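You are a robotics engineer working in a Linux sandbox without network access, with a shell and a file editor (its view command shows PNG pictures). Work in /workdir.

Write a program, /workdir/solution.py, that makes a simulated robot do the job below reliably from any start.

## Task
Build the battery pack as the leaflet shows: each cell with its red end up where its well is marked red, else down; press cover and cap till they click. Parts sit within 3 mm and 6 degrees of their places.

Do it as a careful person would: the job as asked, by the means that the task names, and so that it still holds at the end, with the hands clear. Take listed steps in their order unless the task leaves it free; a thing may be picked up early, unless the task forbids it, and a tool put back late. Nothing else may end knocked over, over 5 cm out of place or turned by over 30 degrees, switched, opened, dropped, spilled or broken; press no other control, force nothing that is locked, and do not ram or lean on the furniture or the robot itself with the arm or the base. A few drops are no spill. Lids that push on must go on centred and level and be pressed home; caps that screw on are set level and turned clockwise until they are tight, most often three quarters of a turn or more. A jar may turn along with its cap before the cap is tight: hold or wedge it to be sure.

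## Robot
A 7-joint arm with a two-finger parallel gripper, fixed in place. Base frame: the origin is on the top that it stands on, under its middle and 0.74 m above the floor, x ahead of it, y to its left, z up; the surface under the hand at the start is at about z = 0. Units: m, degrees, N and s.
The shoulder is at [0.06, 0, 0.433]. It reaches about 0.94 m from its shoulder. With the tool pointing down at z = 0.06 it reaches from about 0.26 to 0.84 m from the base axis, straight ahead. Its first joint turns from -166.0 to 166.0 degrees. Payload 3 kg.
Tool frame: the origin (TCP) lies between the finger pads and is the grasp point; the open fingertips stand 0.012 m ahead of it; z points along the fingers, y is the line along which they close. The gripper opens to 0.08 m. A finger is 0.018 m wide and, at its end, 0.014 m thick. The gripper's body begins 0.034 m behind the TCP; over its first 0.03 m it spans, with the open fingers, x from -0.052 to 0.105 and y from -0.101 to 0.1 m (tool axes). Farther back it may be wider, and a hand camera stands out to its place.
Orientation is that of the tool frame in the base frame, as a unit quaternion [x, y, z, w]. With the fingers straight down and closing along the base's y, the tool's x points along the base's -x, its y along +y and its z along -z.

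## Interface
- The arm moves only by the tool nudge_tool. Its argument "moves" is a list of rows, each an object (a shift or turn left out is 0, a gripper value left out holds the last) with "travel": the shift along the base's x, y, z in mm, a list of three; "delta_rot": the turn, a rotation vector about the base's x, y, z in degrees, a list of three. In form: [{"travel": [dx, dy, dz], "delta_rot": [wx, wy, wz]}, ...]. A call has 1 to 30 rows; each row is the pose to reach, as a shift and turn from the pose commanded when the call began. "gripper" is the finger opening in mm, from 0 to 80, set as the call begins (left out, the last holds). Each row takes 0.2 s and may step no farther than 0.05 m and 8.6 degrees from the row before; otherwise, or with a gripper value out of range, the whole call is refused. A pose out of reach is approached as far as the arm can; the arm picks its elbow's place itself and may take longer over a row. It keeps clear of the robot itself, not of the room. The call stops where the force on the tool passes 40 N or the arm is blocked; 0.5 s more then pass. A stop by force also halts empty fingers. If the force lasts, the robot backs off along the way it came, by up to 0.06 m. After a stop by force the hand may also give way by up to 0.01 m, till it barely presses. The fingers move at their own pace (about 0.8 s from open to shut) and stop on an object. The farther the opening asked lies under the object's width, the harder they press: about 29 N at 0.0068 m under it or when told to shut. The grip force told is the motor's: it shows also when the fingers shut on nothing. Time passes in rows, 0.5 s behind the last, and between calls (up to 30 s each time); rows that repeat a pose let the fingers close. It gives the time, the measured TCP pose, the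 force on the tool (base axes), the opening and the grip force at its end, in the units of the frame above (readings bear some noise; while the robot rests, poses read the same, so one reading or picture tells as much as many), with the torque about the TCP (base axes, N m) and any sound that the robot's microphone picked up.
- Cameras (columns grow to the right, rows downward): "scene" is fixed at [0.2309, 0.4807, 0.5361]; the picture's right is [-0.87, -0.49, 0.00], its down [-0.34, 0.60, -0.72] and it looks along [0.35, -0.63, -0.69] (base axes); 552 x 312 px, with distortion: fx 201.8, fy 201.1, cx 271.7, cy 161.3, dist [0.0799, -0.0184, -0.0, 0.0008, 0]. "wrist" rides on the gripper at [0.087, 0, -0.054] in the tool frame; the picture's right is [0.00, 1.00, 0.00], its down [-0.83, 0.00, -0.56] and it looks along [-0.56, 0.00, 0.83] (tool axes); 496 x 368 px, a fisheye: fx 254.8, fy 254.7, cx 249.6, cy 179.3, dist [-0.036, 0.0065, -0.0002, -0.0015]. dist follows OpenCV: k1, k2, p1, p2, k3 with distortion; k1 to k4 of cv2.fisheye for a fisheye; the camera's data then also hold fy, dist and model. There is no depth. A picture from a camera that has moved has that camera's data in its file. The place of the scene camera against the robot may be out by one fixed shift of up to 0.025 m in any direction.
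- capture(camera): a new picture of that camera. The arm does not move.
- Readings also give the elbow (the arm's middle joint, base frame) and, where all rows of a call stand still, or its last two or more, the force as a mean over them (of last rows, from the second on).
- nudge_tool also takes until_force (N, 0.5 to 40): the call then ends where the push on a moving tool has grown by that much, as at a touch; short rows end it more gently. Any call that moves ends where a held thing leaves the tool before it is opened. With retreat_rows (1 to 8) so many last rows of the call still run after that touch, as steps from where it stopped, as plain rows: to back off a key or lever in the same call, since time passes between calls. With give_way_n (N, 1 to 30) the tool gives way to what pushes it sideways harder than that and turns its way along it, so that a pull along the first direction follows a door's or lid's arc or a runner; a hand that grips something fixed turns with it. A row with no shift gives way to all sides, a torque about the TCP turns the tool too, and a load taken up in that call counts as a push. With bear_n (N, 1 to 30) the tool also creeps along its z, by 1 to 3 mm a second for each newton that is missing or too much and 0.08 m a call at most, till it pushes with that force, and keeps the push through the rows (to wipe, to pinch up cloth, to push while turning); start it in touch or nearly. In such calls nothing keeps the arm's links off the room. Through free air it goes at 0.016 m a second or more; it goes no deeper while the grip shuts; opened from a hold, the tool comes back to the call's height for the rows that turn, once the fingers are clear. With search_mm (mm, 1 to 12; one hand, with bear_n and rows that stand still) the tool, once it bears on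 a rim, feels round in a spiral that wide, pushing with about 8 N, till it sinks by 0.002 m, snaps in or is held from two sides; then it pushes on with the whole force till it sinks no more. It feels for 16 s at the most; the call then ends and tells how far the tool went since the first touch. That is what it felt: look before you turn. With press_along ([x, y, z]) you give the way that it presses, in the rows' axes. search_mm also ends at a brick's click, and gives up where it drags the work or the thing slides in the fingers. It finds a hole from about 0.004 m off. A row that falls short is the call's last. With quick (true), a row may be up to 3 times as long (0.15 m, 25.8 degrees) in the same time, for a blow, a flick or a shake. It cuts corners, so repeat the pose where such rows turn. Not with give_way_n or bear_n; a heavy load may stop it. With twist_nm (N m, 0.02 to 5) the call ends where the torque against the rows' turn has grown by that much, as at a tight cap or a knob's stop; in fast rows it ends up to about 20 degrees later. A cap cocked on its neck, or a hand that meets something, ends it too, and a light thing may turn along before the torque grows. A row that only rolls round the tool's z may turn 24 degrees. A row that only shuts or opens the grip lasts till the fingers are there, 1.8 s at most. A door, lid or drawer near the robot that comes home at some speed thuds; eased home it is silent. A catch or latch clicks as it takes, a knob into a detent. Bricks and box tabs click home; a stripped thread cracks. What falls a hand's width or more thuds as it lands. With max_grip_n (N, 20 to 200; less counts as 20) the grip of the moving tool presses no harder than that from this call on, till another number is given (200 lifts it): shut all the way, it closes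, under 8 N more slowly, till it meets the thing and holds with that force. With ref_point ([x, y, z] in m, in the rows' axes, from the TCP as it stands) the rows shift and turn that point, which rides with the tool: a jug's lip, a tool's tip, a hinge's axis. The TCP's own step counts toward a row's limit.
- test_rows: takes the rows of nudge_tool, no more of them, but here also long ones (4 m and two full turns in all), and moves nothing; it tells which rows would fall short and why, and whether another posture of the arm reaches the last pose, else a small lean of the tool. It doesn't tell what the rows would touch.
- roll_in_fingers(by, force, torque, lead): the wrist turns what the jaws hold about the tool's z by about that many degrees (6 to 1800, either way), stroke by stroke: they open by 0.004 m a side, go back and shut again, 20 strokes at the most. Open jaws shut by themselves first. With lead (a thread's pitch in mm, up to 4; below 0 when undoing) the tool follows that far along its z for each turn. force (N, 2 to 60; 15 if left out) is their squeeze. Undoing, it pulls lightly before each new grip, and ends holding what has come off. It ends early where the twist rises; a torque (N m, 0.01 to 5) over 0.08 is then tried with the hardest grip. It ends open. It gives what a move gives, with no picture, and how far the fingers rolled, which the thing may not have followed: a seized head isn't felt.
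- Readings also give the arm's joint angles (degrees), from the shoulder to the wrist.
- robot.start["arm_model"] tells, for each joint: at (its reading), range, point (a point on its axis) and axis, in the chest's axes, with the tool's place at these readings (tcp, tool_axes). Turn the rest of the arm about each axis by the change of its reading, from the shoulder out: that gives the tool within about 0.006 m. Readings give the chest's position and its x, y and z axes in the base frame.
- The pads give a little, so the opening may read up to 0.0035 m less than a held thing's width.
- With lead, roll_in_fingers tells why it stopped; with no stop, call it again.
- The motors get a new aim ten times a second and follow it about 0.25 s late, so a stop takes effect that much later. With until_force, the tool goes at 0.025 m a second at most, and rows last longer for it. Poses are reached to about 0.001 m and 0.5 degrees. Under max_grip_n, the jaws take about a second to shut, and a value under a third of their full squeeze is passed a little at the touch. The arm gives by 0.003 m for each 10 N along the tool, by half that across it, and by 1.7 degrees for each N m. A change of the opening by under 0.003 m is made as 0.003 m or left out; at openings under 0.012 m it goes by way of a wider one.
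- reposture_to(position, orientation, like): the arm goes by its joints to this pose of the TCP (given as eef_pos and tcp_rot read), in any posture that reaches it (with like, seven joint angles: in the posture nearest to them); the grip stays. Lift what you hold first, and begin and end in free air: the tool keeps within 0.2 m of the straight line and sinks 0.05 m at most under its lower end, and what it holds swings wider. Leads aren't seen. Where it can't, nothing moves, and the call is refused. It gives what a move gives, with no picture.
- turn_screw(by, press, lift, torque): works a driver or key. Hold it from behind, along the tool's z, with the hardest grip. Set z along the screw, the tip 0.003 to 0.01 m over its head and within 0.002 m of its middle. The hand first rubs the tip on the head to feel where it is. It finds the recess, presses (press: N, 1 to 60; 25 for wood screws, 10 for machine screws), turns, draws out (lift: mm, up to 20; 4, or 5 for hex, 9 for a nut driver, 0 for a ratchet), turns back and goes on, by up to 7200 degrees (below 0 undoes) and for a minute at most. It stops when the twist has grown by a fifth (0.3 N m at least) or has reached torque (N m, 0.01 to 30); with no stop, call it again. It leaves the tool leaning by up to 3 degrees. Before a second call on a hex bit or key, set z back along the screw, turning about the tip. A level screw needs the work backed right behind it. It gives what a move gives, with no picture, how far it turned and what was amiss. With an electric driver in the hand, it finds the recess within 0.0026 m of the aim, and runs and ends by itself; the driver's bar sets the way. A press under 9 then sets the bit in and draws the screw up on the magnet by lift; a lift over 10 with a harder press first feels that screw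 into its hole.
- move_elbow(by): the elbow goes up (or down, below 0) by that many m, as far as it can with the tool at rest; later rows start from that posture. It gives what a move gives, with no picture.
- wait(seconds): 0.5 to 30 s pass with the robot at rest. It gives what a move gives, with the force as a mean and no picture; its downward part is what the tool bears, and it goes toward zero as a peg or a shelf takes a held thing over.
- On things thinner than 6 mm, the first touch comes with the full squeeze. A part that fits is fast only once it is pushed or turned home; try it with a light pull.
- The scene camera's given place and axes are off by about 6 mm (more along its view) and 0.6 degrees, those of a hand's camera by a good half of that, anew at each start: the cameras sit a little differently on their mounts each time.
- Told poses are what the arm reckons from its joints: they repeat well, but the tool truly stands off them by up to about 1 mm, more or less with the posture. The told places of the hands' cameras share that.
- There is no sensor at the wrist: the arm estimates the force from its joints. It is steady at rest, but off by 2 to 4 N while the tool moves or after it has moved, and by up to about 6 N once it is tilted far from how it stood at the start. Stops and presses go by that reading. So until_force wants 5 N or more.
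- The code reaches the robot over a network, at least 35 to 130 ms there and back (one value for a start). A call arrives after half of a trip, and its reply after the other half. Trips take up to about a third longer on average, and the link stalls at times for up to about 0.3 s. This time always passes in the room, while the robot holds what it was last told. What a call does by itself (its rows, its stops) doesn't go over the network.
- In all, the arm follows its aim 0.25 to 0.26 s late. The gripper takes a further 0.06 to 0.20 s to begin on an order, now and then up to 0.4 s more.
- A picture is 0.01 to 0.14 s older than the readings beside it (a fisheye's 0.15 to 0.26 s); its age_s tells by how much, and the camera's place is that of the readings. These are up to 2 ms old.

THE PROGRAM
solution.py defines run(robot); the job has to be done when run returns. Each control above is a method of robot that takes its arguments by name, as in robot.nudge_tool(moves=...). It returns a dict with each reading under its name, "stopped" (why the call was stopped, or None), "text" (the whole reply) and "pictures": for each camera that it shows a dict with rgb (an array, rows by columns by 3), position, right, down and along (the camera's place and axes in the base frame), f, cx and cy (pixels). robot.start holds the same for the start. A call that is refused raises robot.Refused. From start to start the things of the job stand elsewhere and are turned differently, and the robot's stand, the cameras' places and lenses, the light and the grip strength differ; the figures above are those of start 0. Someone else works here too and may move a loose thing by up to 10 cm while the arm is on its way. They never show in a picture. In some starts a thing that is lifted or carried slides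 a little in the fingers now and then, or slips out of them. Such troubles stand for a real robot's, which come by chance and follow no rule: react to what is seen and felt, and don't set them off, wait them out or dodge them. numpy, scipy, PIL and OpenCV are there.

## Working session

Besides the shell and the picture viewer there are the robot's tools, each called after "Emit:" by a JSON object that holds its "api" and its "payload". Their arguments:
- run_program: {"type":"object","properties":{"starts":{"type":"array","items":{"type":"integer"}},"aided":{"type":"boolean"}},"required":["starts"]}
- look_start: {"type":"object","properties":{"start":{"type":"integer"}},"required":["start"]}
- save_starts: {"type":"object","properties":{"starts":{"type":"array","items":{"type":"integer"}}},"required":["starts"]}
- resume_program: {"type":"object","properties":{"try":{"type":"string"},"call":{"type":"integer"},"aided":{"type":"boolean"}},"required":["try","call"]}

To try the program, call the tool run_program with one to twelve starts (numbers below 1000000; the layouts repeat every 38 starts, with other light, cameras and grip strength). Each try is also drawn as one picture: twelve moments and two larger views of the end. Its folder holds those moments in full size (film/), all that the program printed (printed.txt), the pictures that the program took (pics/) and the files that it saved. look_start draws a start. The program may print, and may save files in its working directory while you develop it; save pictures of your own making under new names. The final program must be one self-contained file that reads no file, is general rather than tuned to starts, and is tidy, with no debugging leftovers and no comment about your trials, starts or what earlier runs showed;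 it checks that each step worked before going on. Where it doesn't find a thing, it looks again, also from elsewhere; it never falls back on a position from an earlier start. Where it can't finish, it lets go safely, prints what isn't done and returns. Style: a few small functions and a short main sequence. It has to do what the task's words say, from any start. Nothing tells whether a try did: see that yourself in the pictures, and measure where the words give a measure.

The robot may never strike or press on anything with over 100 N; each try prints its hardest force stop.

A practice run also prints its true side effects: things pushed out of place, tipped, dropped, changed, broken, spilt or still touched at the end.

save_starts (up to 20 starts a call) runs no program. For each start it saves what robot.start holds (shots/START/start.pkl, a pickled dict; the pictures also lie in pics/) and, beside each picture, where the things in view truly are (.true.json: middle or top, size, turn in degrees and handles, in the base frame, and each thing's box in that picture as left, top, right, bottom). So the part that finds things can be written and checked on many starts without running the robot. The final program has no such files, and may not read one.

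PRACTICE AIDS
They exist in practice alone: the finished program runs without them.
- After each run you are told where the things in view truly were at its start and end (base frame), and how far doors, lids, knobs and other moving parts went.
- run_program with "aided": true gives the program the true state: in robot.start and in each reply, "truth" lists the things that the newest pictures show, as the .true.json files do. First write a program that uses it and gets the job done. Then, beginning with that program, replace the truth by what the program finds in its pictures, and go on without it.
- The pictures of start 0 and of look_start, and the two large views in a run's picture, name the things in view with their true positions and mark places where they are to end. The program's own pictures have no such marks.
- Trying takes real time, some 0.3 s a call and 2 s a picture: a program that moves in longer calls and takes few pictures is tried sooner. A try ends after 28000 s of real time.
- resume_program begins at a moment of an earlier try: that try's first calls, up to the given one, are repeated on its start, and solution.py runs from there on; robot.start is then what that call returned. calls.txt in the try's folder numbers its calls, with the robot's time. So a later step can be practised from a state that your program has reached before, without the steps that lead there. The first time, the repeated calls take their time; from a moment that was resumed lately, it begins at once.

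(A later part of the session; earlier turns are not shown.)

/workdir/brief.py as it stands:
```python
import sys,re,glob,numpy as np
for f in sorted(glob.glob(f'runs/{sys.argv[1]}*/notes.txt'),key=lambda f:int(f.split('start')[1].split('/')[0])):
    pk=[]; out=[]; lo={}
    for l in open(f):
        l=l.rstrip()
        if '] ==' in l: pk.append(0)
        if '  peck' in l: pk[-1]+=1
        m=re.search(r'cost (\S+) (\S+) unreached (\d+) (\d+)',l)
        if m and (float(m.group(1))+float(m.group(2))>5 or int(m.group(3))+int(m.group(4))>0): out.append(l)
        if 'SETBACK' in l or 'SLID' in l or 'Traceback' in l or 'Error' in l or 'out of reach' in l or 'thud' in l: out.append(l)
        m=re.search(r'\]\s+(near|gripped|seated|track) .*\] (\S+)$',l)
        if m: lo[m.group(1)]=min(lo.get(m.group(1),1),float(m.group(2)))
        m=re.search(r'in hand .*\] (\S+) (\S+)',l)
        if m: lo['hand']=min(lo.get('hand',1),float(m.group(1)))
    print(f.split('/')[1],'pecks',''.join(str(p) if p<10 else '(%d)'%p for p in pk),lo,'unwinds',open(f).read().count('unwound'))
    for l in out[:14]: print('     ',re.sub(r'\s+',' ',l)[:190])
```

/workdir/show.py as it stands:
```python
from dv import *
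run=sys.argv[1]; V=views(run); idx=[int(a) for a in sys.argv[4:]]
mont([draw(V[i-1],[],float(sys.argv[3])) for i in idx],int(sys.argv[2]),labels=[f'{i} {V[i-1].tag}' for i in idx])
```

Emit:
{"api": "run_program", "payload": {"starts": [13,14,15,16,17,18,19,20,21,22], "aided": true}}

```text
start 13: the program ran to its end; ended at 598 s after 642 calls; force stops 0; side effects: none; picture: runs/021_start13/film.png
truly, at the start (base frame, m): cell spacer middle [0.279, 0.079, 0.026], turned 163.0 degrees; battery cell middle [0.127, -0.209, 0.022], turned 87.0 degrees; battery cell middle [0.223, -0.03, 0.027], turned 131.0 degrees; battery cell middle [0.582, -0.183, 0.022], turned 40.0 degrees; battery cell middle [0.218, -0.106, 0.027], turned 131.0 degrees; battery cell middle [0.332, -0.352, 0.027], turned 150.0 degrees; battery cell middle [0.429, -0.466, 0.022], turned -151.0 degrees; battery cell middle [0.359, -0.305, 0.027], turned 150.0 degrees; battery cell middle [0.575, -0.119, 0.022], turned 93.0 degrees; link board middle [0.467, -0.065, 0.023], turned -153.0 degrees; battery cover middle [0.5, -0.276, 0.036], turned 139.0 degrees; terminal cap middle [0.18, -0.171, 0.008], turned -97.0 degrees; battery pack leaflet middle [0.569, 0.094, 0.133], turned -44.0 degrees; battery case middle [0.362, -0.15, 0.021], turned -45.0 degrees; cell stand middle [0.22, -0.068, 0.009], turned -49.0 degrees
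truly, at the end (base frame, m): cell spacer middle [0.36, -0.15, 0.04], turned 135.0 degrees; battery cell middle [0.378, -0.151, 0.036], turned -108.0 degrees; battery cell middle [0.361, -0.131, 0.036], turned 147.0 degrees; battery cell middle [0.342, -0.151, 0.035], turned 55.0 degrees; battery cell middle [0.134, -0.117, 0.011], turned 102.0 degrees; battery cell middle [0.36, -0.169, 0.036], turned -165.0 degrees; battery cell middle [0.379, -0.188, 0.036], turned -76.0 degrees; battery cell middle [0.324, -0.133, 0.035], turned 165.0 degrees; battery cell middle [0.342, -0.113, 0.036], turned 138.0 degrees; link board middle [0.467, -0.065, 0.023], turned -153.0 degrees; battery cover middle [0.5, -0.276, 0.036], turned 139.0 degrees; terminal cap middle [0.18, -0.171, 0.008], turned -97.0 degrees; upper drill shell middle [0.653, -0.412, 0.015], turned -45.0 degrees; lower drill shell middle [0.794, -0.553, 0.05], turned -45.0 degrees; cell stand middle [0.368, -0.341, 0.009], turned -30.0 degrees; purple drill leaflet middle [1.035, -0.365, 0.133], turned -45.0 degrees
Trying again, as the white-up cell slipped from the fingers.
Trying again, as the arm fell short.
Trying again, as the arm fell short.
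Trying again, as the arm fell short.
Trying again, as the arm fell short.
Trying again, as the arm fell short.
Trying again, as the arm fell short.
Trying again, as the white-up cell is no longer where it was.
solution.py:629: UserWarning: Gimbal lock detected. Setting third angle to zero since it is not possible to uniquely determine all angles.
  note("  sleeve", fmt(T), redness(band), greenness(sleeve))  #D
Trying again, as the white-up cell is no longer where it was.
Trying again, as the white-up cell is no longer where it was.
Trying again, as the hand can't get at the white-up cell.
Trying again, as the hand can't get at the white-up cell.
Trying again, as the hand can't get at the white-up cell.
Trying again, as the hand can't get at the white-up cell.
Trying again, as the hand can't get at the white-up cell.
Stopped, as the white-up cell could not be put in. Still to be put in: cover, link board, white-up cell, cap.

start 14: the program ran to its end; ended at 390 s after 310 calls; force stops 0; side effects: none; picture: runs/021_start14/film.png
truly, at the start (base frame, m): cell spacer middle [0.452, 0.091, 0.026], turned -2.0 degrees; battery cell middle [0.275, 0.132, 0.022], turned 47.0 degrees; battery cell middle [0.177, 0.341, 0.027], turned 173.0 degrees; battery cell middle [0.524, 0.303, 0.022], turned 2.0 degrees; battery cell middle [0.224, 0.281, 0.027], turned 173.0 degrees; battery cell middle [0.568, 0.178, 0.027], turned -174.0 degrees; battery cell middle [0.679, 0.142, 0.022], turned 29.0 degrees; battery cell middle [0.562, 0.232, 0.027], turned -174.0 degrees; battery cell middle [0.496, 0.393, 0.022], turned -109.0 degrees; link board middle [0.342, 0.385, 0.023], turned 15.0 degrees; battery cover middle [0.622, 0.378, 0.036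], turned 1.0 degrees; terminal cap middle [0.192, 0.415, 0.008], turned 160.0 degrees; battery case middle [0.413, 0.25, 0.021], turned 0.0 degrees; cell stand middle [0.2, 0.311, 0.009], turned -7.0 degrees; battery pack leaflet middle [0.413, 0.574, 0.133], turned -2.0 degrees; cell stand middle [0.592, 0.208, 0.009], turned 6.0 degrees
truly, at the end (base frame, m): battery cover middle [0.41, 0.249, 0.068], turned 1.0 degrees; terminal cap middle [0.436, 0.249, 0.1], turned -180.0 degrees; battery case middle [0.413, 0.249, 0.021], turned 0.0 degrees; cell stand middle [0.592, 0.208, 0.009], turned 6.0 degrees; cell stand middle [0.2, 0.311, 0.009], turned -7.0 degrees; battery pack leaflet middle [0.413, 0.574, 0.133], turned -2.0 degrees; upper drill shell middle [0.803, 0.271, 0.015], turned 0.0 degrees
Trying again, as the spacer is not where it was seen.
The battery pack is built.

start 15: the program ran to its end; ended at 466 s after 349 calls; force stops 0; side effects: none; picture: runs/021_start15/film.png
truly, at the start (base frame, m): cell spacer middle [0.074, 0.313, 0.026], turned -13.0 degrees; battery cell middle [0.21, 0.236, 0.027], turned 175.0 degrees; battery cell middle [0.215, 0.29, 0.027], turned 175.0 degrees; battery cell middle [0.346, 0.34, 0.022], turned 21.0 degrees; battery cell middle [0.264, 0.231, 0.027], turned 175.0 degrees; battery cell middle [0.552, 0.188, 0.027], turned -179.0 degrees; battery cell middle [0.484, 0.083, 0.022], turned 22.0 degrees; battery cell middle [0.552, 0.242, 0.027], turned -179.0 degrees; battery cell middle [0.534, 0.373, 0.022], turned -65.0 degrees; link board middle [0.238, 0.375, 0.023], turned -165.0 degrees; battery cover middle [0.66, 0.383, 0.036], turned 115.0 degrees; terminal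 cap middle [0.223, 0.126, 0.008], turned -91.0 degrees; cell stand middle [0.24, 0.261, 0.009], turned -5.0 degrees; battery pack leaflet middle [0.41, 0.574, 0.133], turned 0.0 degrees
truly, at the end (base frame, m): battery cover middle [0.41, 0.25, 0.068], turned 0.0 degrees; terminal cap middle [0.436, 0.25, 0.1], turned -180.0 degrees; battery case middle [0.412, 0.25, 0.021], turned 0.0 degrees; cell stand middle [0.579, 0.215, 0.009], turned 1.0 degrees; cell stand middle [0.24, 0.261, 0.009], turned -5.0 degrees; battery pack leaflet middle [0.41, 0.574, 0.133], turned 0.0 degrees; upper drill shell middle [0.803, 0.27, 0.015], turned 0.0 degrees
Trying again, as the robot refused: it found no way there; nothing moved.
Trying again, as the robot refused: it found no way there; nothing moved.
Trying again, as the cap is not where it was seen.
The battery pack is built.

start 16: the program ran to its end; ended at 348 s after 280 calls; force stops 0; side effects: none; picture: runs/021_start16/film.png
truly, at the start (base frame, m): cell spacer middle [0.165, 0.372, 0.026], turned 140.0 degrees; battery cell middle [0.397, 0.128, 0.022], turned -154.0 degrees; battery cell middle [0.222, 0.255, 0.027], turned 167.0 degrees; battery cell middle [0.308, 0.403, 0.022], turned -135.0 degrees; battery cell middle [0.262, 0.191, 0.027], turned 167.0 degrees; battery cell middle [0.554, 0.117, 0.027], turned 156.0 degrees; battery cell middle [0.727, 0.113, 0.022], turned -145.0 degrees; battery cell middle [0.576, 0.166, 0.027], turned 156.0 degrees; battery cell middle [0.727, 0.238, 0.022], turned 6.0 degrees; link board middle [0.466, 0.39, 0.023], turned 105.0 degrees; battery cover middle [0.624, 0.373, 0.036], turned -70.0 degrees; terminal cap middle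 [0.455, 0.127, 0.008], turned 68.0 degrees; cell stand middle [0.589, 0.131, 0.009], turned -24.0 degrees
truly, at the end (base frame, m): battery cover middle [0.461, 0.249, 0.068], turned 0.0 degrees; terminal cap middle [0.487, 0.249, 0.1], turned 0.0 degrees; battery case middle [0.463, 0.249, 0.021], turned 0.0 degrees; cell stand middle [0.589, 0.131, 0.009], turned -24.0 degrees; cell stand middle [0.242, 0.223, 0.009], turned -13.0 degrees; battery pack leaflet middle [0.522, 0.568, 0.133], turned -1.0 degrees; upper drill shell middle [0.853, 0.27, 0.015], turned 0.0 degrees
The battery pack is built.

start 17: the program ran to its end; ended at 352 s after 283 calls; force stops 0; side effects: none; picture: runs/021_start17/film.png
truly, at the start (base frame, m): cell spacer middle [0.266, 0.073, 0.026], turned 131.0 degrees; battery cell middle [0.252, -0.205, 0.022], turned -75.0 degrees; battery cell middle [0.311, -0.066, 0.027], turned 141.0 degrees; battery cell middle [0.44, -0.029, 0.022], turned 44.0 degrees; battery cell middle [0.319, -0.142, 0.027], turned 141.0 degrees; battery cell middle [0.512, -0.391, 0.027], turned 157.0 degrees; battery cell middle [0.356, -0.364, 0.022], turned -34.0 degrees; battery cell middle [0.533, -0.341, 0.027], turned 157.0 degrees; battery cell middle [0.692, -0.272, 0.022], turned -47.0 degrees; link board middle [0.284, -0.298, 0.023], turned -171.0 degrees; battery cover middle [0.583, -0.21, 0.036], turned -36.0 degrees; terminal cap middle [0.372, -0.014, 0.008], turned -53.0 degrees; battery case middle [0.433, -0.221, 0.021], turned -45.0 degrees; battery pack leaflet middle [0.678, -0.005, 0.133], turned -44.0 degrees; cell stand middle [0.315, -0.104, 0.009], turned -39.0 degrees; cell stand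 middle [0.547, -0.377, 0.009], turned -23.0 degrees
truly, at the end (base frame, m): battery cover middle [0.431, -0.22, 0.068], turned -45.0 degrees; terminal cap middle [0.45, -0.239, 0.1], turned -44.0 degrees; battery case middle [0.433, -0.222, 0.021], turned -45.0 degrees; cell stand middle [0.547, -0.377, 0.009], turned -23.0 degrees; cell stand middle [0.315, -0.104, 0.009], turned -39.0 degrees; battery pack leaflet middle [0.678, -0.005, 0.133], turned -44.0 degrees; upper drill shell middle [0.724, -0.483, 0.015], turned -45.0 degrees
The battery pack is built.

start 18: the program ran to its end; ended at 693 s after 746 calls; force stops 0; side effects: none; picture: runs/021_start18/film.png
truly, at the start (base frame, m): cell spacer middle [0.196, 0.329, 0.026], turned 29.0 degrees; battery cell middle [0.241, -0.001, 0.022], turned 100.0 degrees; battery cell middle [0.167, 0.194, 0.027], turned -160.0 degrees; battery cell middle [0.33, 0.308, 0.022], turned 22.0 degrees; battery cell middle [0.236, 0.162, 0.027], turned -160.0 degrees; battery cell middle [0.554, 0.21, 0.027], turned 175.0 degrees; battery cell middle [0.702, 0.195, 0.022], turned 163.0 degrees; battery cell middle [0.559, 0.264, 0.027], turned 175.0 degrees; battery cell middle [0.619, 0.342, 0.022], turned -3.0 degrees; link board middle [0.453, 0.335, 0.023], turned 134.0 degrees; battery cover middle [0.381, -0.01, 0.036], turned -27.0 degrees; terminal cap middle [0.088, 0.248, 0.008], turned 179.0 degrees; battery pack leaflet middle [0.375, 0.517, 0.133], turned -3.0 degrees; battery case middle [0.413, 0.2, 0.021], turned 0.0 degrees; cell stand middle [0.202, 0.178, 0.009], turned 20.0 degrees
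truly, at the end (base frame, m): battery cover middle [0.411, 0.199, 0.068], turned 0.0 degrees; terminal cap middle [0.437, 0.199, 0.1], turned -179.0 degrees; upper drill shell middle [0.803, 0.22, 0.015], turned 0.0 degrees; cell stand middle [0.583, 0.234, 0.009], turned -5.0 degrees; lower drill shell middle [1.003, 0.22, 0.05], turned 0.0 degrees; battery case middle [0.413, 0.199, 0.021], turned 0.0 degrees; direction slider middle [1.155, 0.12, 0.029], turned 0.0 degrees
Trying again, as the cap is not in its place.
Trying again, as the hand met something over the cap.
Trying again, as the hand can't get at the cap.
Trying again, as the hand can't get at the cap.
Trying again, as the hand can't get at the cap.
Trying again, as the hand can't get at the cap.
Trying again, as the hand can't get at the cap.
Trying again, as the hand can't get at the cap.
Trying again, as the hand can't get at the cap.
Trying again, as the hand can't get at the cap.
Trying again, as the hand can't get at the cap.
Trying again, as the hand can't get at the cap.
Trying again, as the hand can't get at the cap.
Trying again, as the hand can't get at the cap.
Trying again, as the hand can't get at the cap.
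Stopped, as the cap could not be put in. Still to be put in: cap.

start 19: the program ran to its end; ended at 365 s after 287 calls; force stops 0; side effects: none; picture: runs/021_start19/film.png
truly, at the start (base frame, m): cell spacer middle [0.253, 0.355, 0.026], turned -160.0 degrees; battery cell middle [0.213, 0.25, 0.022], turned 79.0 degrees; battery cell middle [0.004, 0.365, 0.027], turned -140.0 degrees; battery cell middle [-0.003, 0.479, 0.022], turned 104.0 degrees; battery cell middle [0.08, 0.358, 0.027], turned -140.0 degrees; battery cell middle [0.357, 0.535, 0.027], turned -128.0 degrees; battery cell middle [0.311, 0.47, 0.022], turned -86.0 degrees; battery cell middle [0.315, 0.569, 0.027], turned -128.0 degrees; battery cell middle [0.196, 0.692, 0.022], turned 166.0 degrees; link board middle [0.133, 0.579, 0.023], turned -129.0 degrees; battery cover middle [0.29, 0.713, 0.036], turned 131.0 degrees; terminal cap middle [-0.09, 0.342, 0.008], turned -80.0 degrees; cell stand middle [0.042, 0.362, 0.009], turned 40.0 degrees; battery pack leaflet middle [-0.072, 0.672, 0.133], turned 43.0 degrees; battery case middle [0.186, 0.468, 0.021], turned 45.0 degrees
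truly, at the end (base frame, m): battery cover middle [0.185, 0.467, 0.068], turned 45.0 degrees; terminal cap middle [0.203, 0.485, 0.1], turned -135.0 degrees; battery case middle [0.187, 0.469, 0.021], turned 45.0 degrees; cell stand middle [0.352, 0.572, 0.009], turned 52.0 degrees; cell stand middle [0.042, 0.362, 0.009], turned 39.0 degrees; battery pack leaflet middle [-0.072, 0.672, 0.133], turned 43.0 degrees; upper drill shell middle [0.447, 0.759, 0.015], turned 45.0 degrees
The battery pack is built.

start 20: the program ran to its end; ended at 945 s after 670 calls; force stops 0; side effects: none; picture: runs/021_start20/film.png
truly, at the start (base frame, m): cell spacer middle [0.379, 0.116, 0.026], turned -42.0 degrees; battery cell middle [0.322, 0.014, 0.022], turned -139.0 degrees; battery cell middle [0.223, 0.255, 0.027], turned -180.0 degrees; battery cell middle [0.304, 0.361, 0.022], turned -179.0 degrees; battery cell middle [0.277, 0.201, 0.027], turned -180.0 degrees; battery cell middle [0.543, 0.208, 0.027], turned -173.0 degrees; battery cell middle [0.602, 0.094, 0.022], turned 27.0 degrees; battery cell middle [0.535, 0.262, 0.027], turned -173.0 degrees; battery cell middle [0.675, 0.325, 0.022], turned -116.0 degrees; link board middle [0.225, 0.39, 0.023], turned 119.0 degrees; battery cover middle [0.465, 0.378, 0.036], turned -175.0 degrees; terminal cap middle [0.077, 0.249, 0.008], turned -95.0 degrees; cell stand middle [0.566, 0.238, 0.009], turned 7.0 degrees; battery case middle [0.413, 0.25, 0.021], turned 0.0 degrees; cell stand middle [0.25, 0.228, 0.009], turned 0.0 degrees; battery pack leaflet middle [0.487, 0.575, 0.133], turned 2.0 degrees
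truly, at the end (base frame, m): battery cover middle [0.411, 0.249, 0.068], turned 0.0 degrees; terminal cap middle [0.437, 0.249, 0.1], turned -180.0 degrees; upper drill shell middle [0.803, 0.27, 0.015], turned 0.0 degrees; cell stand middle [0.565, 0.238, 0.009], turned 7.0 degrees; lower drill shell middle [1.003, 0.27, 0.05], turned 0.0 degrees; battery case middle [0.413, 0.249, 0.021], turned 0.0 degrees; battery pack leaflet middle [0.487, 0.575, 0.133], turned 2.0 degrees
Trying again, as the cover did not click.
Trying again, as the cap is not in its place.
Trying again, as the cap is no longer where it was.
Trying again, as the cap is no longer where it was.
Trying again, as the cap is no longer where it was.
Trying again, as the cap is no longer where it was.
Trying again, as the cap is no longer where it was.
Trying again, as the cap is no longer where it was.
Trying again, as the cap is no longer where it was.
Trying again, as the cap is no longer where it was.
Trying again, as the cap is no longer where it was.
Trying again, as the cap is no longer where it was.
Trying again, as the cap is no longer where it was.
Trying again, as the cap is no longer where it was.
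Trying again, as the hand can't get at the cap.
Trying again, as the hand can't get at the cap.
Stopped, as the cap could not be put in. Still to be put in: cap.

start 21: the program ran to its end; ended at 1586 s after 1284 calls; force stops 0; side effects: none; picture: runs/021_start21/film.png
truly, at the start (base frame, m): cell spacer middle [0.162, 0.362, 0.026], turned 107.0 degrees; battery cell middle [0.194, 0.102, 0.022], turned 103.0 degrees; battery cell middle [0.17, 0.234, 0.027], turned 174.0 degrees; battery cell middle [0.239, 0.287, 0.022], turned 62.0 degrees; battery cell middle [0.218, 0.175, 0.027], turned 174.0 degrees; battery cell middle [0.479, 0.096, 0.027], turned -157.0 degrees; battery cell middle [0.601, 0.155, 0.022], turned -177.0 degrees; battery cell middle [0.458, 0.146, 0.027], turned -157.0 degrees; battery cell middle [0.432, 0.375, 0.022], turned 178.0 degrees; link board middle [0.351, 0.387, 0.023], turned -52.0 degrees; battery cover middle [0.612, 0.354, 0.036], turned 78.0 degrees; terminal cap middle [0.383, 0.135, 0.008], turned 27.0 degrees; battery pack leaflet middle [0.382, 0.575, 0.133], turned -1.0 degrees; battery case middle [0.363, 0.25, 0.021], turned 0.0 degrees; cell stand middle [0.194, 0.205, 0.009], turned -6.0 degrees
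truly, at the end (base frame, m): cell spacer middle [0.361, 0.25, 0.04], turned -1.0 degrees; battery cell middle [0.322, 0.238, 0.035], turned -158.0 degrees; battery cell middle [0.322, 0.264, 0.035], turned -120.0 degrees; link board middle [0.361, 0.25, 0.08], turned 180.0 degrees; battery cover middle [0.173, 0.356, 0.036], turned -151.0 degrees; terminal cap middle [0.383, 0.135, 0.008], turned 27.0 degrees; cell stand middle [0.194, 0.205, 0.009], turned -6.0 degrees; battery case middle [0.363, 0.25, 0.021], turned 0.0 degrees; battery pack leaflet middle [0.382, 0.575, 0.133], turned -1.0 degrees
Trying again, as the cover did not click.
Trying again, as the cover did not click.
Trying again, as the cover did not click.
Trying again, as the cover did not click.
Trying again, as the cover did not go in.
Trying again, as the cover did not click.
Trying again, as the cover did not click.
Trying again, as the cover did not click.
Trying again, as the cover did not click.
Trying again, as the cover did not click.
Trying again, as the cover did not click.
Trying again, as the cover did not click.
Trying again, as the cover did not click.
Trying again, as the cover did not click.
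Trying again, as the cover did not click.
Stopped, as the cover could not be put in. Still to be put in: cover, cap.

start 22: the program ran to its end; ended at 338 s after 278 calls; force stops 0; side effects: none; picture: runs/021_start22/film.png
truly, at the start (base frame, m): cell spacer middle [0.219, 0.338, 0.026], turned -122.0 degrees; battery cell middle [0.247, 0.15, 0.027], turned 158.0 degrees; battery cell middle [0.267, 0.2, 0.027], turned 158.0 degrees; battery cell middle [0.504, 0.277, 0.022], turned 5.0 degrees; battery cell middle [0.297, 0.13, 0.027], turned 158.0 degrees; battery cell middle [0.555, 0.04, 0.027], turned -151.0 degrees; battery cell middle [0.626, -0.02, 0.022], turned 80.0 degrees; battery cell middle [0.529, 0.087, 0.027], turned -151.0 degrees; battery cell middle [0.706, 0.149, 0.022], turned -137.0 degrees; link board middle [0.493, 0.355, 0.023], turned -31.0 degrees; battery cover middle [0.65, 0.262, 0.036], turned -26.0 degrees; terminal cap middle [0.354, 0.331, 0.008], turned 33.0 degrees; battery pack leaflet middle [0.46, 0.524, 0.133], turned 0.0 degrees; cell stand middle [0.282, 0.165, 0.009], turned -22.0 degrees; battery case middle [0.463, 0.2, 0.021], turned 0.0 degrees
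truly, at the end (base frame, m): battery cover middle [0.461, 0.199, 0.068], turned 0.0 degrees; terminal cap middle [0.487, 0.199, 0.1], turned 0.0 degrees; battery case middle [0.463, 0.199, 0.021], turned 0.0 degrees; cell stand middle [0.565, 0.077, 0.009], turned 28.0 degrees; cell stand middle [0.282, 0.165, 0.009], turned -21.0 degrees; battery pack leaflet middle [0.46, 0.524, 0.133], turned 0.0 degrees; upper drill shell middle [0.853, 0.221, 0.015], turned 0.0 degrees
The battery pack is built.
```

```bash
cd /workdir; python brief.py 021
```

```text
021_start13 pecks 11111010011000000 {'near': 0.69, 'gripped': 0.47, 'hand': 0.41, 'track': 0.61, 'seated': 0.71} unwinds 4
      [25] plan red-up cell [126.6, -208.8, -0.0, -120.0, 0.0, 0.0] grasp [0.0, 0.0, 44.0, 0.0, 0.0, 0.0] cost 5.09 0.40 unreached 2 0 twists [ 93. -25.]
      [30] mv t=181 {} err [-62.8 29.9 -81.8] {'out of reach, approached as far as the arm can': 'row 1 (row 1: joint 6, 7 at its end (1 is at the shoulder); short by 0.037 m and 0.0 degrees)'} F 
      [35] plan white-up cell [216.9, -106.1, 5.0, -30.0, 0.0, 0.0] grasp [0.0, 0.0, 44.0, 0.0, 15.0, 0.0] cost 1.86 0.87 unreached 1 0 twists [41. 3.]
      [38] SETBACK the white-up cell slipped from the fingers [217.7, -105.9, 129.0, 150.1, -15.0, 179.6]
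      [38] mv t=229 {} err [ 0.6 -0.7 -20.9] {'out of reach, approached as far as the arm can': 'row 1 (row 1: joint 4 at its end (1 is at the shoulder); short by 0.021 m and 0.0 degrees)'} F [-1.
      [38] SETBACK the arm fell short [218.3, -106.6, 148.1, 150.1, -15.2, 179.7]
      [38] mv t=230 {} err [ 1.1 -0.7 -35.3] {'out of reach, approached as far as the arm can': 'row 1 (row 1: joint 4 at its end (1 is at the shoulder); short by 0.036 m and 0.0 degrees)'} F [-1.
      [38] SETBACK the arm fell short [219.4, -107.3, 152.8, 150.1, -15.2, 179.7]
      [38] mv t=230 {} err [ 1.2 -0.7 -34.5] {'out of reach, approached as far as the arm can': 'row 1 (row 1: joint 4 at its end (1 is at the shoulder); short by 0.034 m and 0.0 degrees)'} F [0.2
      [38] SETBACK the arm fell short [220.6, -108.0, 158.3, 150.1, -15.2, 179.5]
      [38] mv t=231 {} err [ 1.7 -1.6 -30.1] {'out of reach, approached as far as the arm can': 'row 1 (row 1: joint 4 at its end (1 is at the shoulder); short by 0.03 m and 0.0 degrees)'} F [-1.2
      [38] SETBACK the arm fell short [222.3, -109.6, 168.2, 150.2, -15.5, 179.4]
      [38] mv t=232 {} err [ 1.4 -0.4 -27.3] {'out of reach, approached as far as the arm can': 'row 1 (row 1: joint 4 at its end (1 is at the shoulder); short by 0.028 m and 0.0 degrees)'} F [0.0
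      [38] SETBACK the arm fell short [223.7, -110.0, 180.9, 150.1, -15.5, 179.4]
021_start14 pecks 0211111111151 {'near': 0.02, 'gripped': 0.52, 'hand': 0.55, 'track': 0.0, 'seated': 0.64} unwinds 2
      [11] SETBACK the spacer is not where it was seen [452.5, 91.1, 55.1, 177.9, -0.2, 179.9]
      [59] in hand [-0.4 0.3 -0.9 -0.1] 0.64 0.80 SLID
      [76] in hand [-0.2 0.4 0.1 -0.2] 0.71 0.88 SLID
021_start15 pecks 11111111111001 {'near': 0.09, 'gripped': 0.55, 'hand': 0.61, 'track': 0.0, 'seated': 0.69} unwinds 2
      [66] in hand [-0.1 -0.1 0.4 0. ] 0.66 0.81 SLID
      [68] plan cap [223.4, 126.2, -0.0, 89.4, 0.0, 0.0] grasp [0.0, 0.0, 15.0, 90.0, -15.0, 0.0] cost 1.63 0.79 unreached 1 0 twists [-97. -12.]
      [71] mv t=369 {} err [ 0.6 0.2 -75.8] {'out of reach, approached as far as the arm can': 'row 5 (row 5: joint 4 at its end (1 is at the shoulder); short by 0.023 m and 0.0 degrees)'} F [-1.4
      [71] SETBACK the robot refused: it found no way there; nothing moved [390.9, 257.7, 280.2, -1.1, -0.2, -179.9]
      [71] SETBACK the robot refused: it found no way there; nothing moved [390.8, 258.5, 279.5, -1.1, -0.2, -179.9]
      [72] in hand [ 0.8 -0.5 -0. -0.1] 0.61 0.81 SLID
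      [78] SETBACK the cap is not where it was seen [469.6, 117.4, 36.5, -118.8, 0.1, 179.8]
021_start16 pecks 111111111111 {'near': 0.76, 'gripped': 0.4, 'hand': 0.54, 'track': 0.0, 'seated': 0.55} unwinds 1
021_start17 pecks 111111111111 {'near': 0.64, 'gripped': 0.4, 'hand': 0.47, 'track': 0.0, 'seated': 0.51} unwinds 1
      [9] plan spacer [266.2, 72.6, -0.0, 131.0, 0.0, 0.0] grasp [0.0, 0.0, 33.0, 0.0, -15.0, 0.0] cost 0.98 0.97 unreached 2 0 twists [-67. 59.]
      [13] in hand [-1.5 1.2 0. -0.2] 0.47 0.81 SLID
021_start18 pecks 11111216112100000000000000 {'near': 0.42, 'gripped': 0.52, 'hand': 0.45, 'track': 0.01, 'seated': 0.64} unwinds 3
      [25] plan red-up cell [241.3, -1.2, -0.0, 30.0, 0.0, 0.0] grasp [0.0, 0.0, 44.0, 0.0, 30.0, 0.0] cost 1.55 9.90 unreached 14 0 twists [15. 45.]
      [50] in hand [ 0.9 -0.9 1.5 0.1] 0.45 0.73 SLID
      [51] plan white-up cell [165.4, 194.0, 5.0, 0.0, 0.0, -0.0] grasp [0.0, 0.0, 44.0, 0.0, 45.0, 0.0] cost 3.63 3.06 unreached 2 0 twists [106. 13.]
      [60] in hand [ 1.4 -1. -0.3 0.1] 0.64 0.88 SLID
      [66] in hand [ 0.9 -0.9 -0.3 -0.3] 0.52 0.72 SLID
      [68] plan cap [87.6, 248.1, 0.0, -1.2, 0.0, 0.0] grasp [0.0, 0.0, 15.0, 90.0, 45.0, -0.0] cost 7.40 2.31 unreached 0 0 twists [ 40. -17.]
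      [74] SETBACK the cap is not in its place [435.7, 199.2, 154.5, -88.8, -44.9, 179.5]
      [77] plan cap [829.9, 141.3, -0.0, -0.4, 0.0, 0.0] grasp [0.0, 0.0, 15.0, 90.0, -15.0, 0.0] cost 1.41 0.81 unreached 4 0 twists [-34. -17.]
      [79] SETBACK the hand met something over the cap [831.2, 142.0, 34.9, -90.4, 14.9, -180.0]
      [82] SETBACK the hand can't get at the cap [748.6, 126.9, 160.3, 125.4, -0.1, 179.9]
      [85] SETBACK the hand can't get at the cap [748.5, 126.8, 160.4, 125.4, 0.0, 179.8]
      [88] SETBACK the hand can't get at the cap [748.3, 126.7, 160.8, 125.5, -0.1, 179.9]
      [91] SETBACK the hand can't get at the cap [748.0, 126.4, 159.9, 125.5, -0.2, 179.8]
      [94] SETBACK the hand can't get at the cap [748.3, 126.3, 160.6, 125.4, 0.0, 179.6]
021_start19 pecks 111131111121 {'near': 0.77, 'gripped': 0.5, 'hand': 0.6, 'track': 0.0, 'seated': 0.58} unwinds 1
021_start20 pecks 211111111113100000000000000 {'near': 0.66, 'gripped': 0.46, 'hand': 0.3, 'track': 0.01, 'seated': 0.59} unwinds 4
      [61] plan cover [463.7, 378.9, 0.0, -175.1, 0.0, 0.0] grasp [26.0, 0.0, 68.0, 180.0, 0.0, 0.0] cost 0.30 0.36 unreached 1 0 twists [ 85. -102.]
      [66] SETBACK the cover did not click [438.5, 249.8, 99.1, 0.9, -0.5, 179.9]
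      [67] in hand [ 0.5 -1.5 -1.4 -0.1] 0.30 0.56 SLID
      [76] in hand [ 1.2 -1.2 -0.7 -0.2] 0.50 0.69 SLID
      [77] plan cap [76.5, 248.3, 0.0, 84.3, 0.0, 0.0] grasp [0.0, 0.0, 15.0, 0.0, 45.0, 0.0] cost 8.27 2.52 unreached 0 0 twists [47. 78.]
      [83] SETBACK the cap is not in its place [436.2, 249.0, 153.9, -179.8, -44.9, -180.0]
      [90] plan cap [611.0, 484.0, 56.2, 81.1, 3.7, -9.4] grasp [0.0, 0.0, 15.0, 0.0, -15.0, 0.0] cost 6.98 1.02 unreached 0 0 twists [ 3. 78.]
      [91] SETBACK the cap is no longer where it was [608.5, 484.8, 151.5, -96.6, 11.4, -170.5]
      [99] SETBACK the cap is no longer where it was [609.2, 484.2, 153.0, -90.4, 10.3, -176.9]
      [103] SETBACK the cap is no longer where it was [445.1, 331.0, 142.6, -98.0, -9.3, 169.3]
      [107] SETBACK the cap is no longer where it was [269.7, 206.2, 133.5, -90.5, 20.9, 179.2]
      [115] SETBACK the cap is no longer where it was [608.8, 484.5, 152.2, -93.6, 10.1, -171.9]
      [119] SETBACK the cap is no longer where it was [476.5, 329.8, 141.4, -86.6, 9.4, 176.4]
      [123] SETBACK the cap is no longer where it was [293.2, 242.1, 138.8, -92.6, 2.5, 177.7]
021_start21 pecks 211111111116(26)(13)(30)3(22)(16)(24)(23)11114 {'near': 0.46, 'gripped': 0.39, 'hand': 0.3, 'track': 0.0, 'seated': 0.58} unwinds 6
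      [14] in hand [-0.4 0.3 -1. -0. ] 0.60 0.79 SLID
      [25] plan red-up cell [194.4, 102.0, -0.0, 0.0, 0.0, -0.0] grasp [0.0, 0.0, 44.0, 0.0, 30.0, 0.0] cost 1.79 9.85 unreached 2 0 twists [82. 24.]
      [39] in hand [ 0.1 0.1 -1.2 -0. ] 0.67 0.83 SLID
      [49] in hand [ 1.4 -0.9 -2.5 -0.1] 0.50 0.71 SLID
      [54] in hand [ 0.2 -0.1 -1.1 -0. ] 0.68 0.84 SLID
      [66] SETBACK the cover did not click [335.9, 250.3, 99.7, -90.2, 0.1, -179.8]
      [77] SETBACK the cover did not click [336.1, 250.0, 99.7, -90.8, 0.2, 180.0]
      [92] SETBACK the cover did not click [336.2, 251.5, 99.2, 179.8, 0.3, -179.9]
      [97] plan cover [172.8, 356.5, 0.0, -60.2, 0.0, 0.0] grasp [26.0, 0.0, 68.0, 180.0, 15.0, 0.0] cost 0.77 1.06 unreached 1 0 twists [-5. 87.]
      [104] SETBACK the cover did not click [336.8, 251.2, 99.5, 179.8, -15.1, 179.8]
      [109] plan cover [173.5, 357.6, -0.0, -60.4, 0.0, -0.0] grasp [26.0, 0.0, 68.0, 180.0, -15.0, 0.0] cost 0.77 1.06 unreached 1 0 twists [-5. 87.]
      [119] SETBACK the cover did not go in [335.2, 248.6, 112.0, 179.1, 14.7, -179.8]
      [124] plan cover [172.1, 355.3, 0.0, -60.9, 0.0, 0.0] grasp [26.0, 0.0, 68.0, 180.0, 0.0, 0.0] cost 1.52 0.31 unreached 1 0 twists [-5. 87.]
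      [129] SETBACK the cover did not click [335.6, 251.1, 99.6, -179.9, 0.1, -180.0]
021_start22 pecks 111111111111 {'near': 0.74, 'gripped': 0.57, 'hand': 0.64, 'track': 0.0, 'seated': 0.62} unwinds 1
      [59] in hand [ 1. -1. -0.2 -0.1] 0.64 0.87 SLID
```

```bash
cd /workdir; grep -v "  seen\|sleeve" runs/021_start21/notes.txt | cut -c1-200 | head -5; grep "==" runs/021_start21/notes.txt | head -5;  grep "==" runs/021_start14/notes.txt | head -6; python show.py 021_start21 2 1.6 6 7 8 9; grep -v "  seen\|sleeve" runs/021_start20/notes.txt | cut -c1-240 | grep -A34 "\[61\] == cover"
```

```text
[1] find case [359.2, 252.0, 6.7, -0.1, 0.0, -0.0] 0.55 0.75
[5] find case [362.0, 250.8, 0.4, -0.1, -0.0, -0.0] 0.70 0.55
[9] calib [-0.1, -0.6, 1.6, 0.3, 0.1, 0.1] [360.5, 250.2, 0.0, -0.1, 0.0, 0.0] 0.78
[9] find leaflet [381.5, 478.6, -1.1, -0.6, -0.0, 0.0] 0.85 0.95
[9] == spacer [0.0, 0.0, 14.3]
[9] == spacer [0.0, 0.0, 14.3]
[15] == red-up cell [-39.0, 13.0, 0.0]
[20] == red-up cell [-13.0, -13.0, 0.0]
[25] == red-up cell [13.0, 13.0, 0.0]
[30] == red-up cell [39.0, -13.0, 0.0]
[9] == spacer [0.0, 0.0, 14.3]
[14] == spacer [0.0, 0.0, 14.3]
[20] == red-up cell [-39.0, 13.0, 0.0]
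[25] == red-up cell [-13.0, -13.0, 0.0]
[30] == red-up cell [13.0, 13.0, 0.0]
[35] == red-up cell [39.0, -13.0, 0.0]
[61] == cover [0.0, 0.0, 17.7]
[61]   plan cover [463.7, 378.9, 0.0, -175.1, 0.0, 0.0] grasp [26.0, 0.0, 68.0, 180.0, 0.0, 0.0] cost 0.30 0.36 unreached 1 0 twists [  85. -102.]
[63]   near [465.0, 378.5, 0.0, -175.1, -0.0, -0.0] 0.66
[63]    mv t=322 {'gripper': 0.0} err [ 0.1  0.3 -0. ]   F [0.2, -0.1, 1.0] w 29.60 29.00
[64]   gripped [0.1, -0.1, 0.0, -0.9, 0.2, -0.1] 0.58
[65]   in hand [ 0.9 -0.5 -0.   0.1] 0.49 0.52 
[65]   track spacer [1.1, -1.7, 14.3, 0.2] 0.80
[65]    mv t=335 {'until_force': 6} err [1.1 0.5 2.2]   F [1.8, 1.2, 4.9] w 29.60 29.20
[65]   peck [0. 0.] [0.6 0.6 9.9] True
[66]   in hand [ 0.7 -0.5 -0.9  0.1] 0.44 0.49 
[66]    mv t=336 {'until_force': 6} err [0.  1.  2.7] TOUCH  F [-0.2, 0.0, 3.8] w 29.60 29.10
[66]   lowered [0.0, 0.7, 1.7, -0.1, -0.0, -0.2]
[66]    mv t=339 {'bear_n': 12, 'press_along': [0, 0, -1]} err [ 0.5  0.8 -1.3]   F [-2.7, 0.9, 10.1] w 29.60 29.40
[66]    mv t=341 {'bear_n': 20, 'press_along': [0, 0, -1]} err [ 0.4  0.3 -0.1]   F [-3.2, -1.0, 20.1] w 29.60 28.70
[66]    mv t=343 {'bear_n': 30, 'press_along': [0, 0, -1]} err [ 0.3  0.2 -0.6]   F [-6.0, -2.3, 28.0] w 29.60 28.90
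[66]    mv t=345 {'bear_n': 30, 'press_along': [0, 0, -1]} err [ 0.3  0.  -0.6]   F [-7.0, -2.8, 30.8] w 29.60 28.80
[66] SETBACK the cover did not click [438.5, 249.8, 99.1, 0.9, -0.5, 179.9]
[66]    mv t=346 {} err [ -2.   -1.6 -10.5]   F [0.5, 0.4, 0.8] w 29.60 29.10
[66]   plan cover [410.3, 247.6, 60.7, 0.1, 0.1, -0.3] grasp [26.1, 0.1, 68.0, -179.1, 0.2, 0.1] cost 0.39 0.04 unreached 0 0 twists [-103.   -7.]
[67]   in hand [ 0.5 -1.5 -1.4 -0.1] 0.30 0.56 SLID
[67]    mv t=359 {'until_force': 6} err [ 0.5  0.8 12.5] TOUCH  F [1.5, 0.8, 2.5] w 29.60 29.10
[71] == cover [0.0, 0.0, 17.7]
[71]   plan cover [589.4, 104.1, 0.0, -119.2, 0.0, 0.0] grasp [26.0, 0.0, 68.0, 90.0, 0.0, 0.0] cost 0.29 0.04 unreached 0 0 twists [ 83. -12.]
[73]   near [589.8, 103.6, 0.0, -119.4, 0.0, -0.0] 0.80
[73]    mv t=389 {'gripper': 0.0} err [ 0.1  0.4 -0.5]   F [1.9, 2.0, 3.2] w 33.30 29.60
[74]   gripped [0.3, -0.3, 0.5, -0.3, 0.1, 0.3] 0.73
[75]   in hand [ 0.2 -0.2 -0.1 -0.1] 0.78 0.78 
[75]   track spacer [1.0, -1.7, 14.3, 0.2] 0.62
[75]    mv t=401 {'until_force': 6} err [0.6 0.4 4.7] TOUCH  F [1.5, -0.1, 0.9] w 33.30 28.90
[75]   peck [0. 0.] [ 0.9  0.2 12.1] False
[75]    mv t=403 {'until_force': 6} err [-0.2 -0.3  4.6] TOUCH  F [1.1, 0.6, 1.7] w 33.30 28.70
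[75]   peck [ 0.   -0.25] [-0.4 -0.6 12.2] False
[75]   peck [0.  0.5] [-0.4  0.5  7.2] True
[76]   in hand [ 1.2 -1.2 -0.7 -0.2] 0.50 0.69 SLID
[76]    mv t=406 {'until_force': 6} err [0.6 0.5 3.6] TOUCH  F [0.3, 1.7, 3.8] w 33.30 29.60
```

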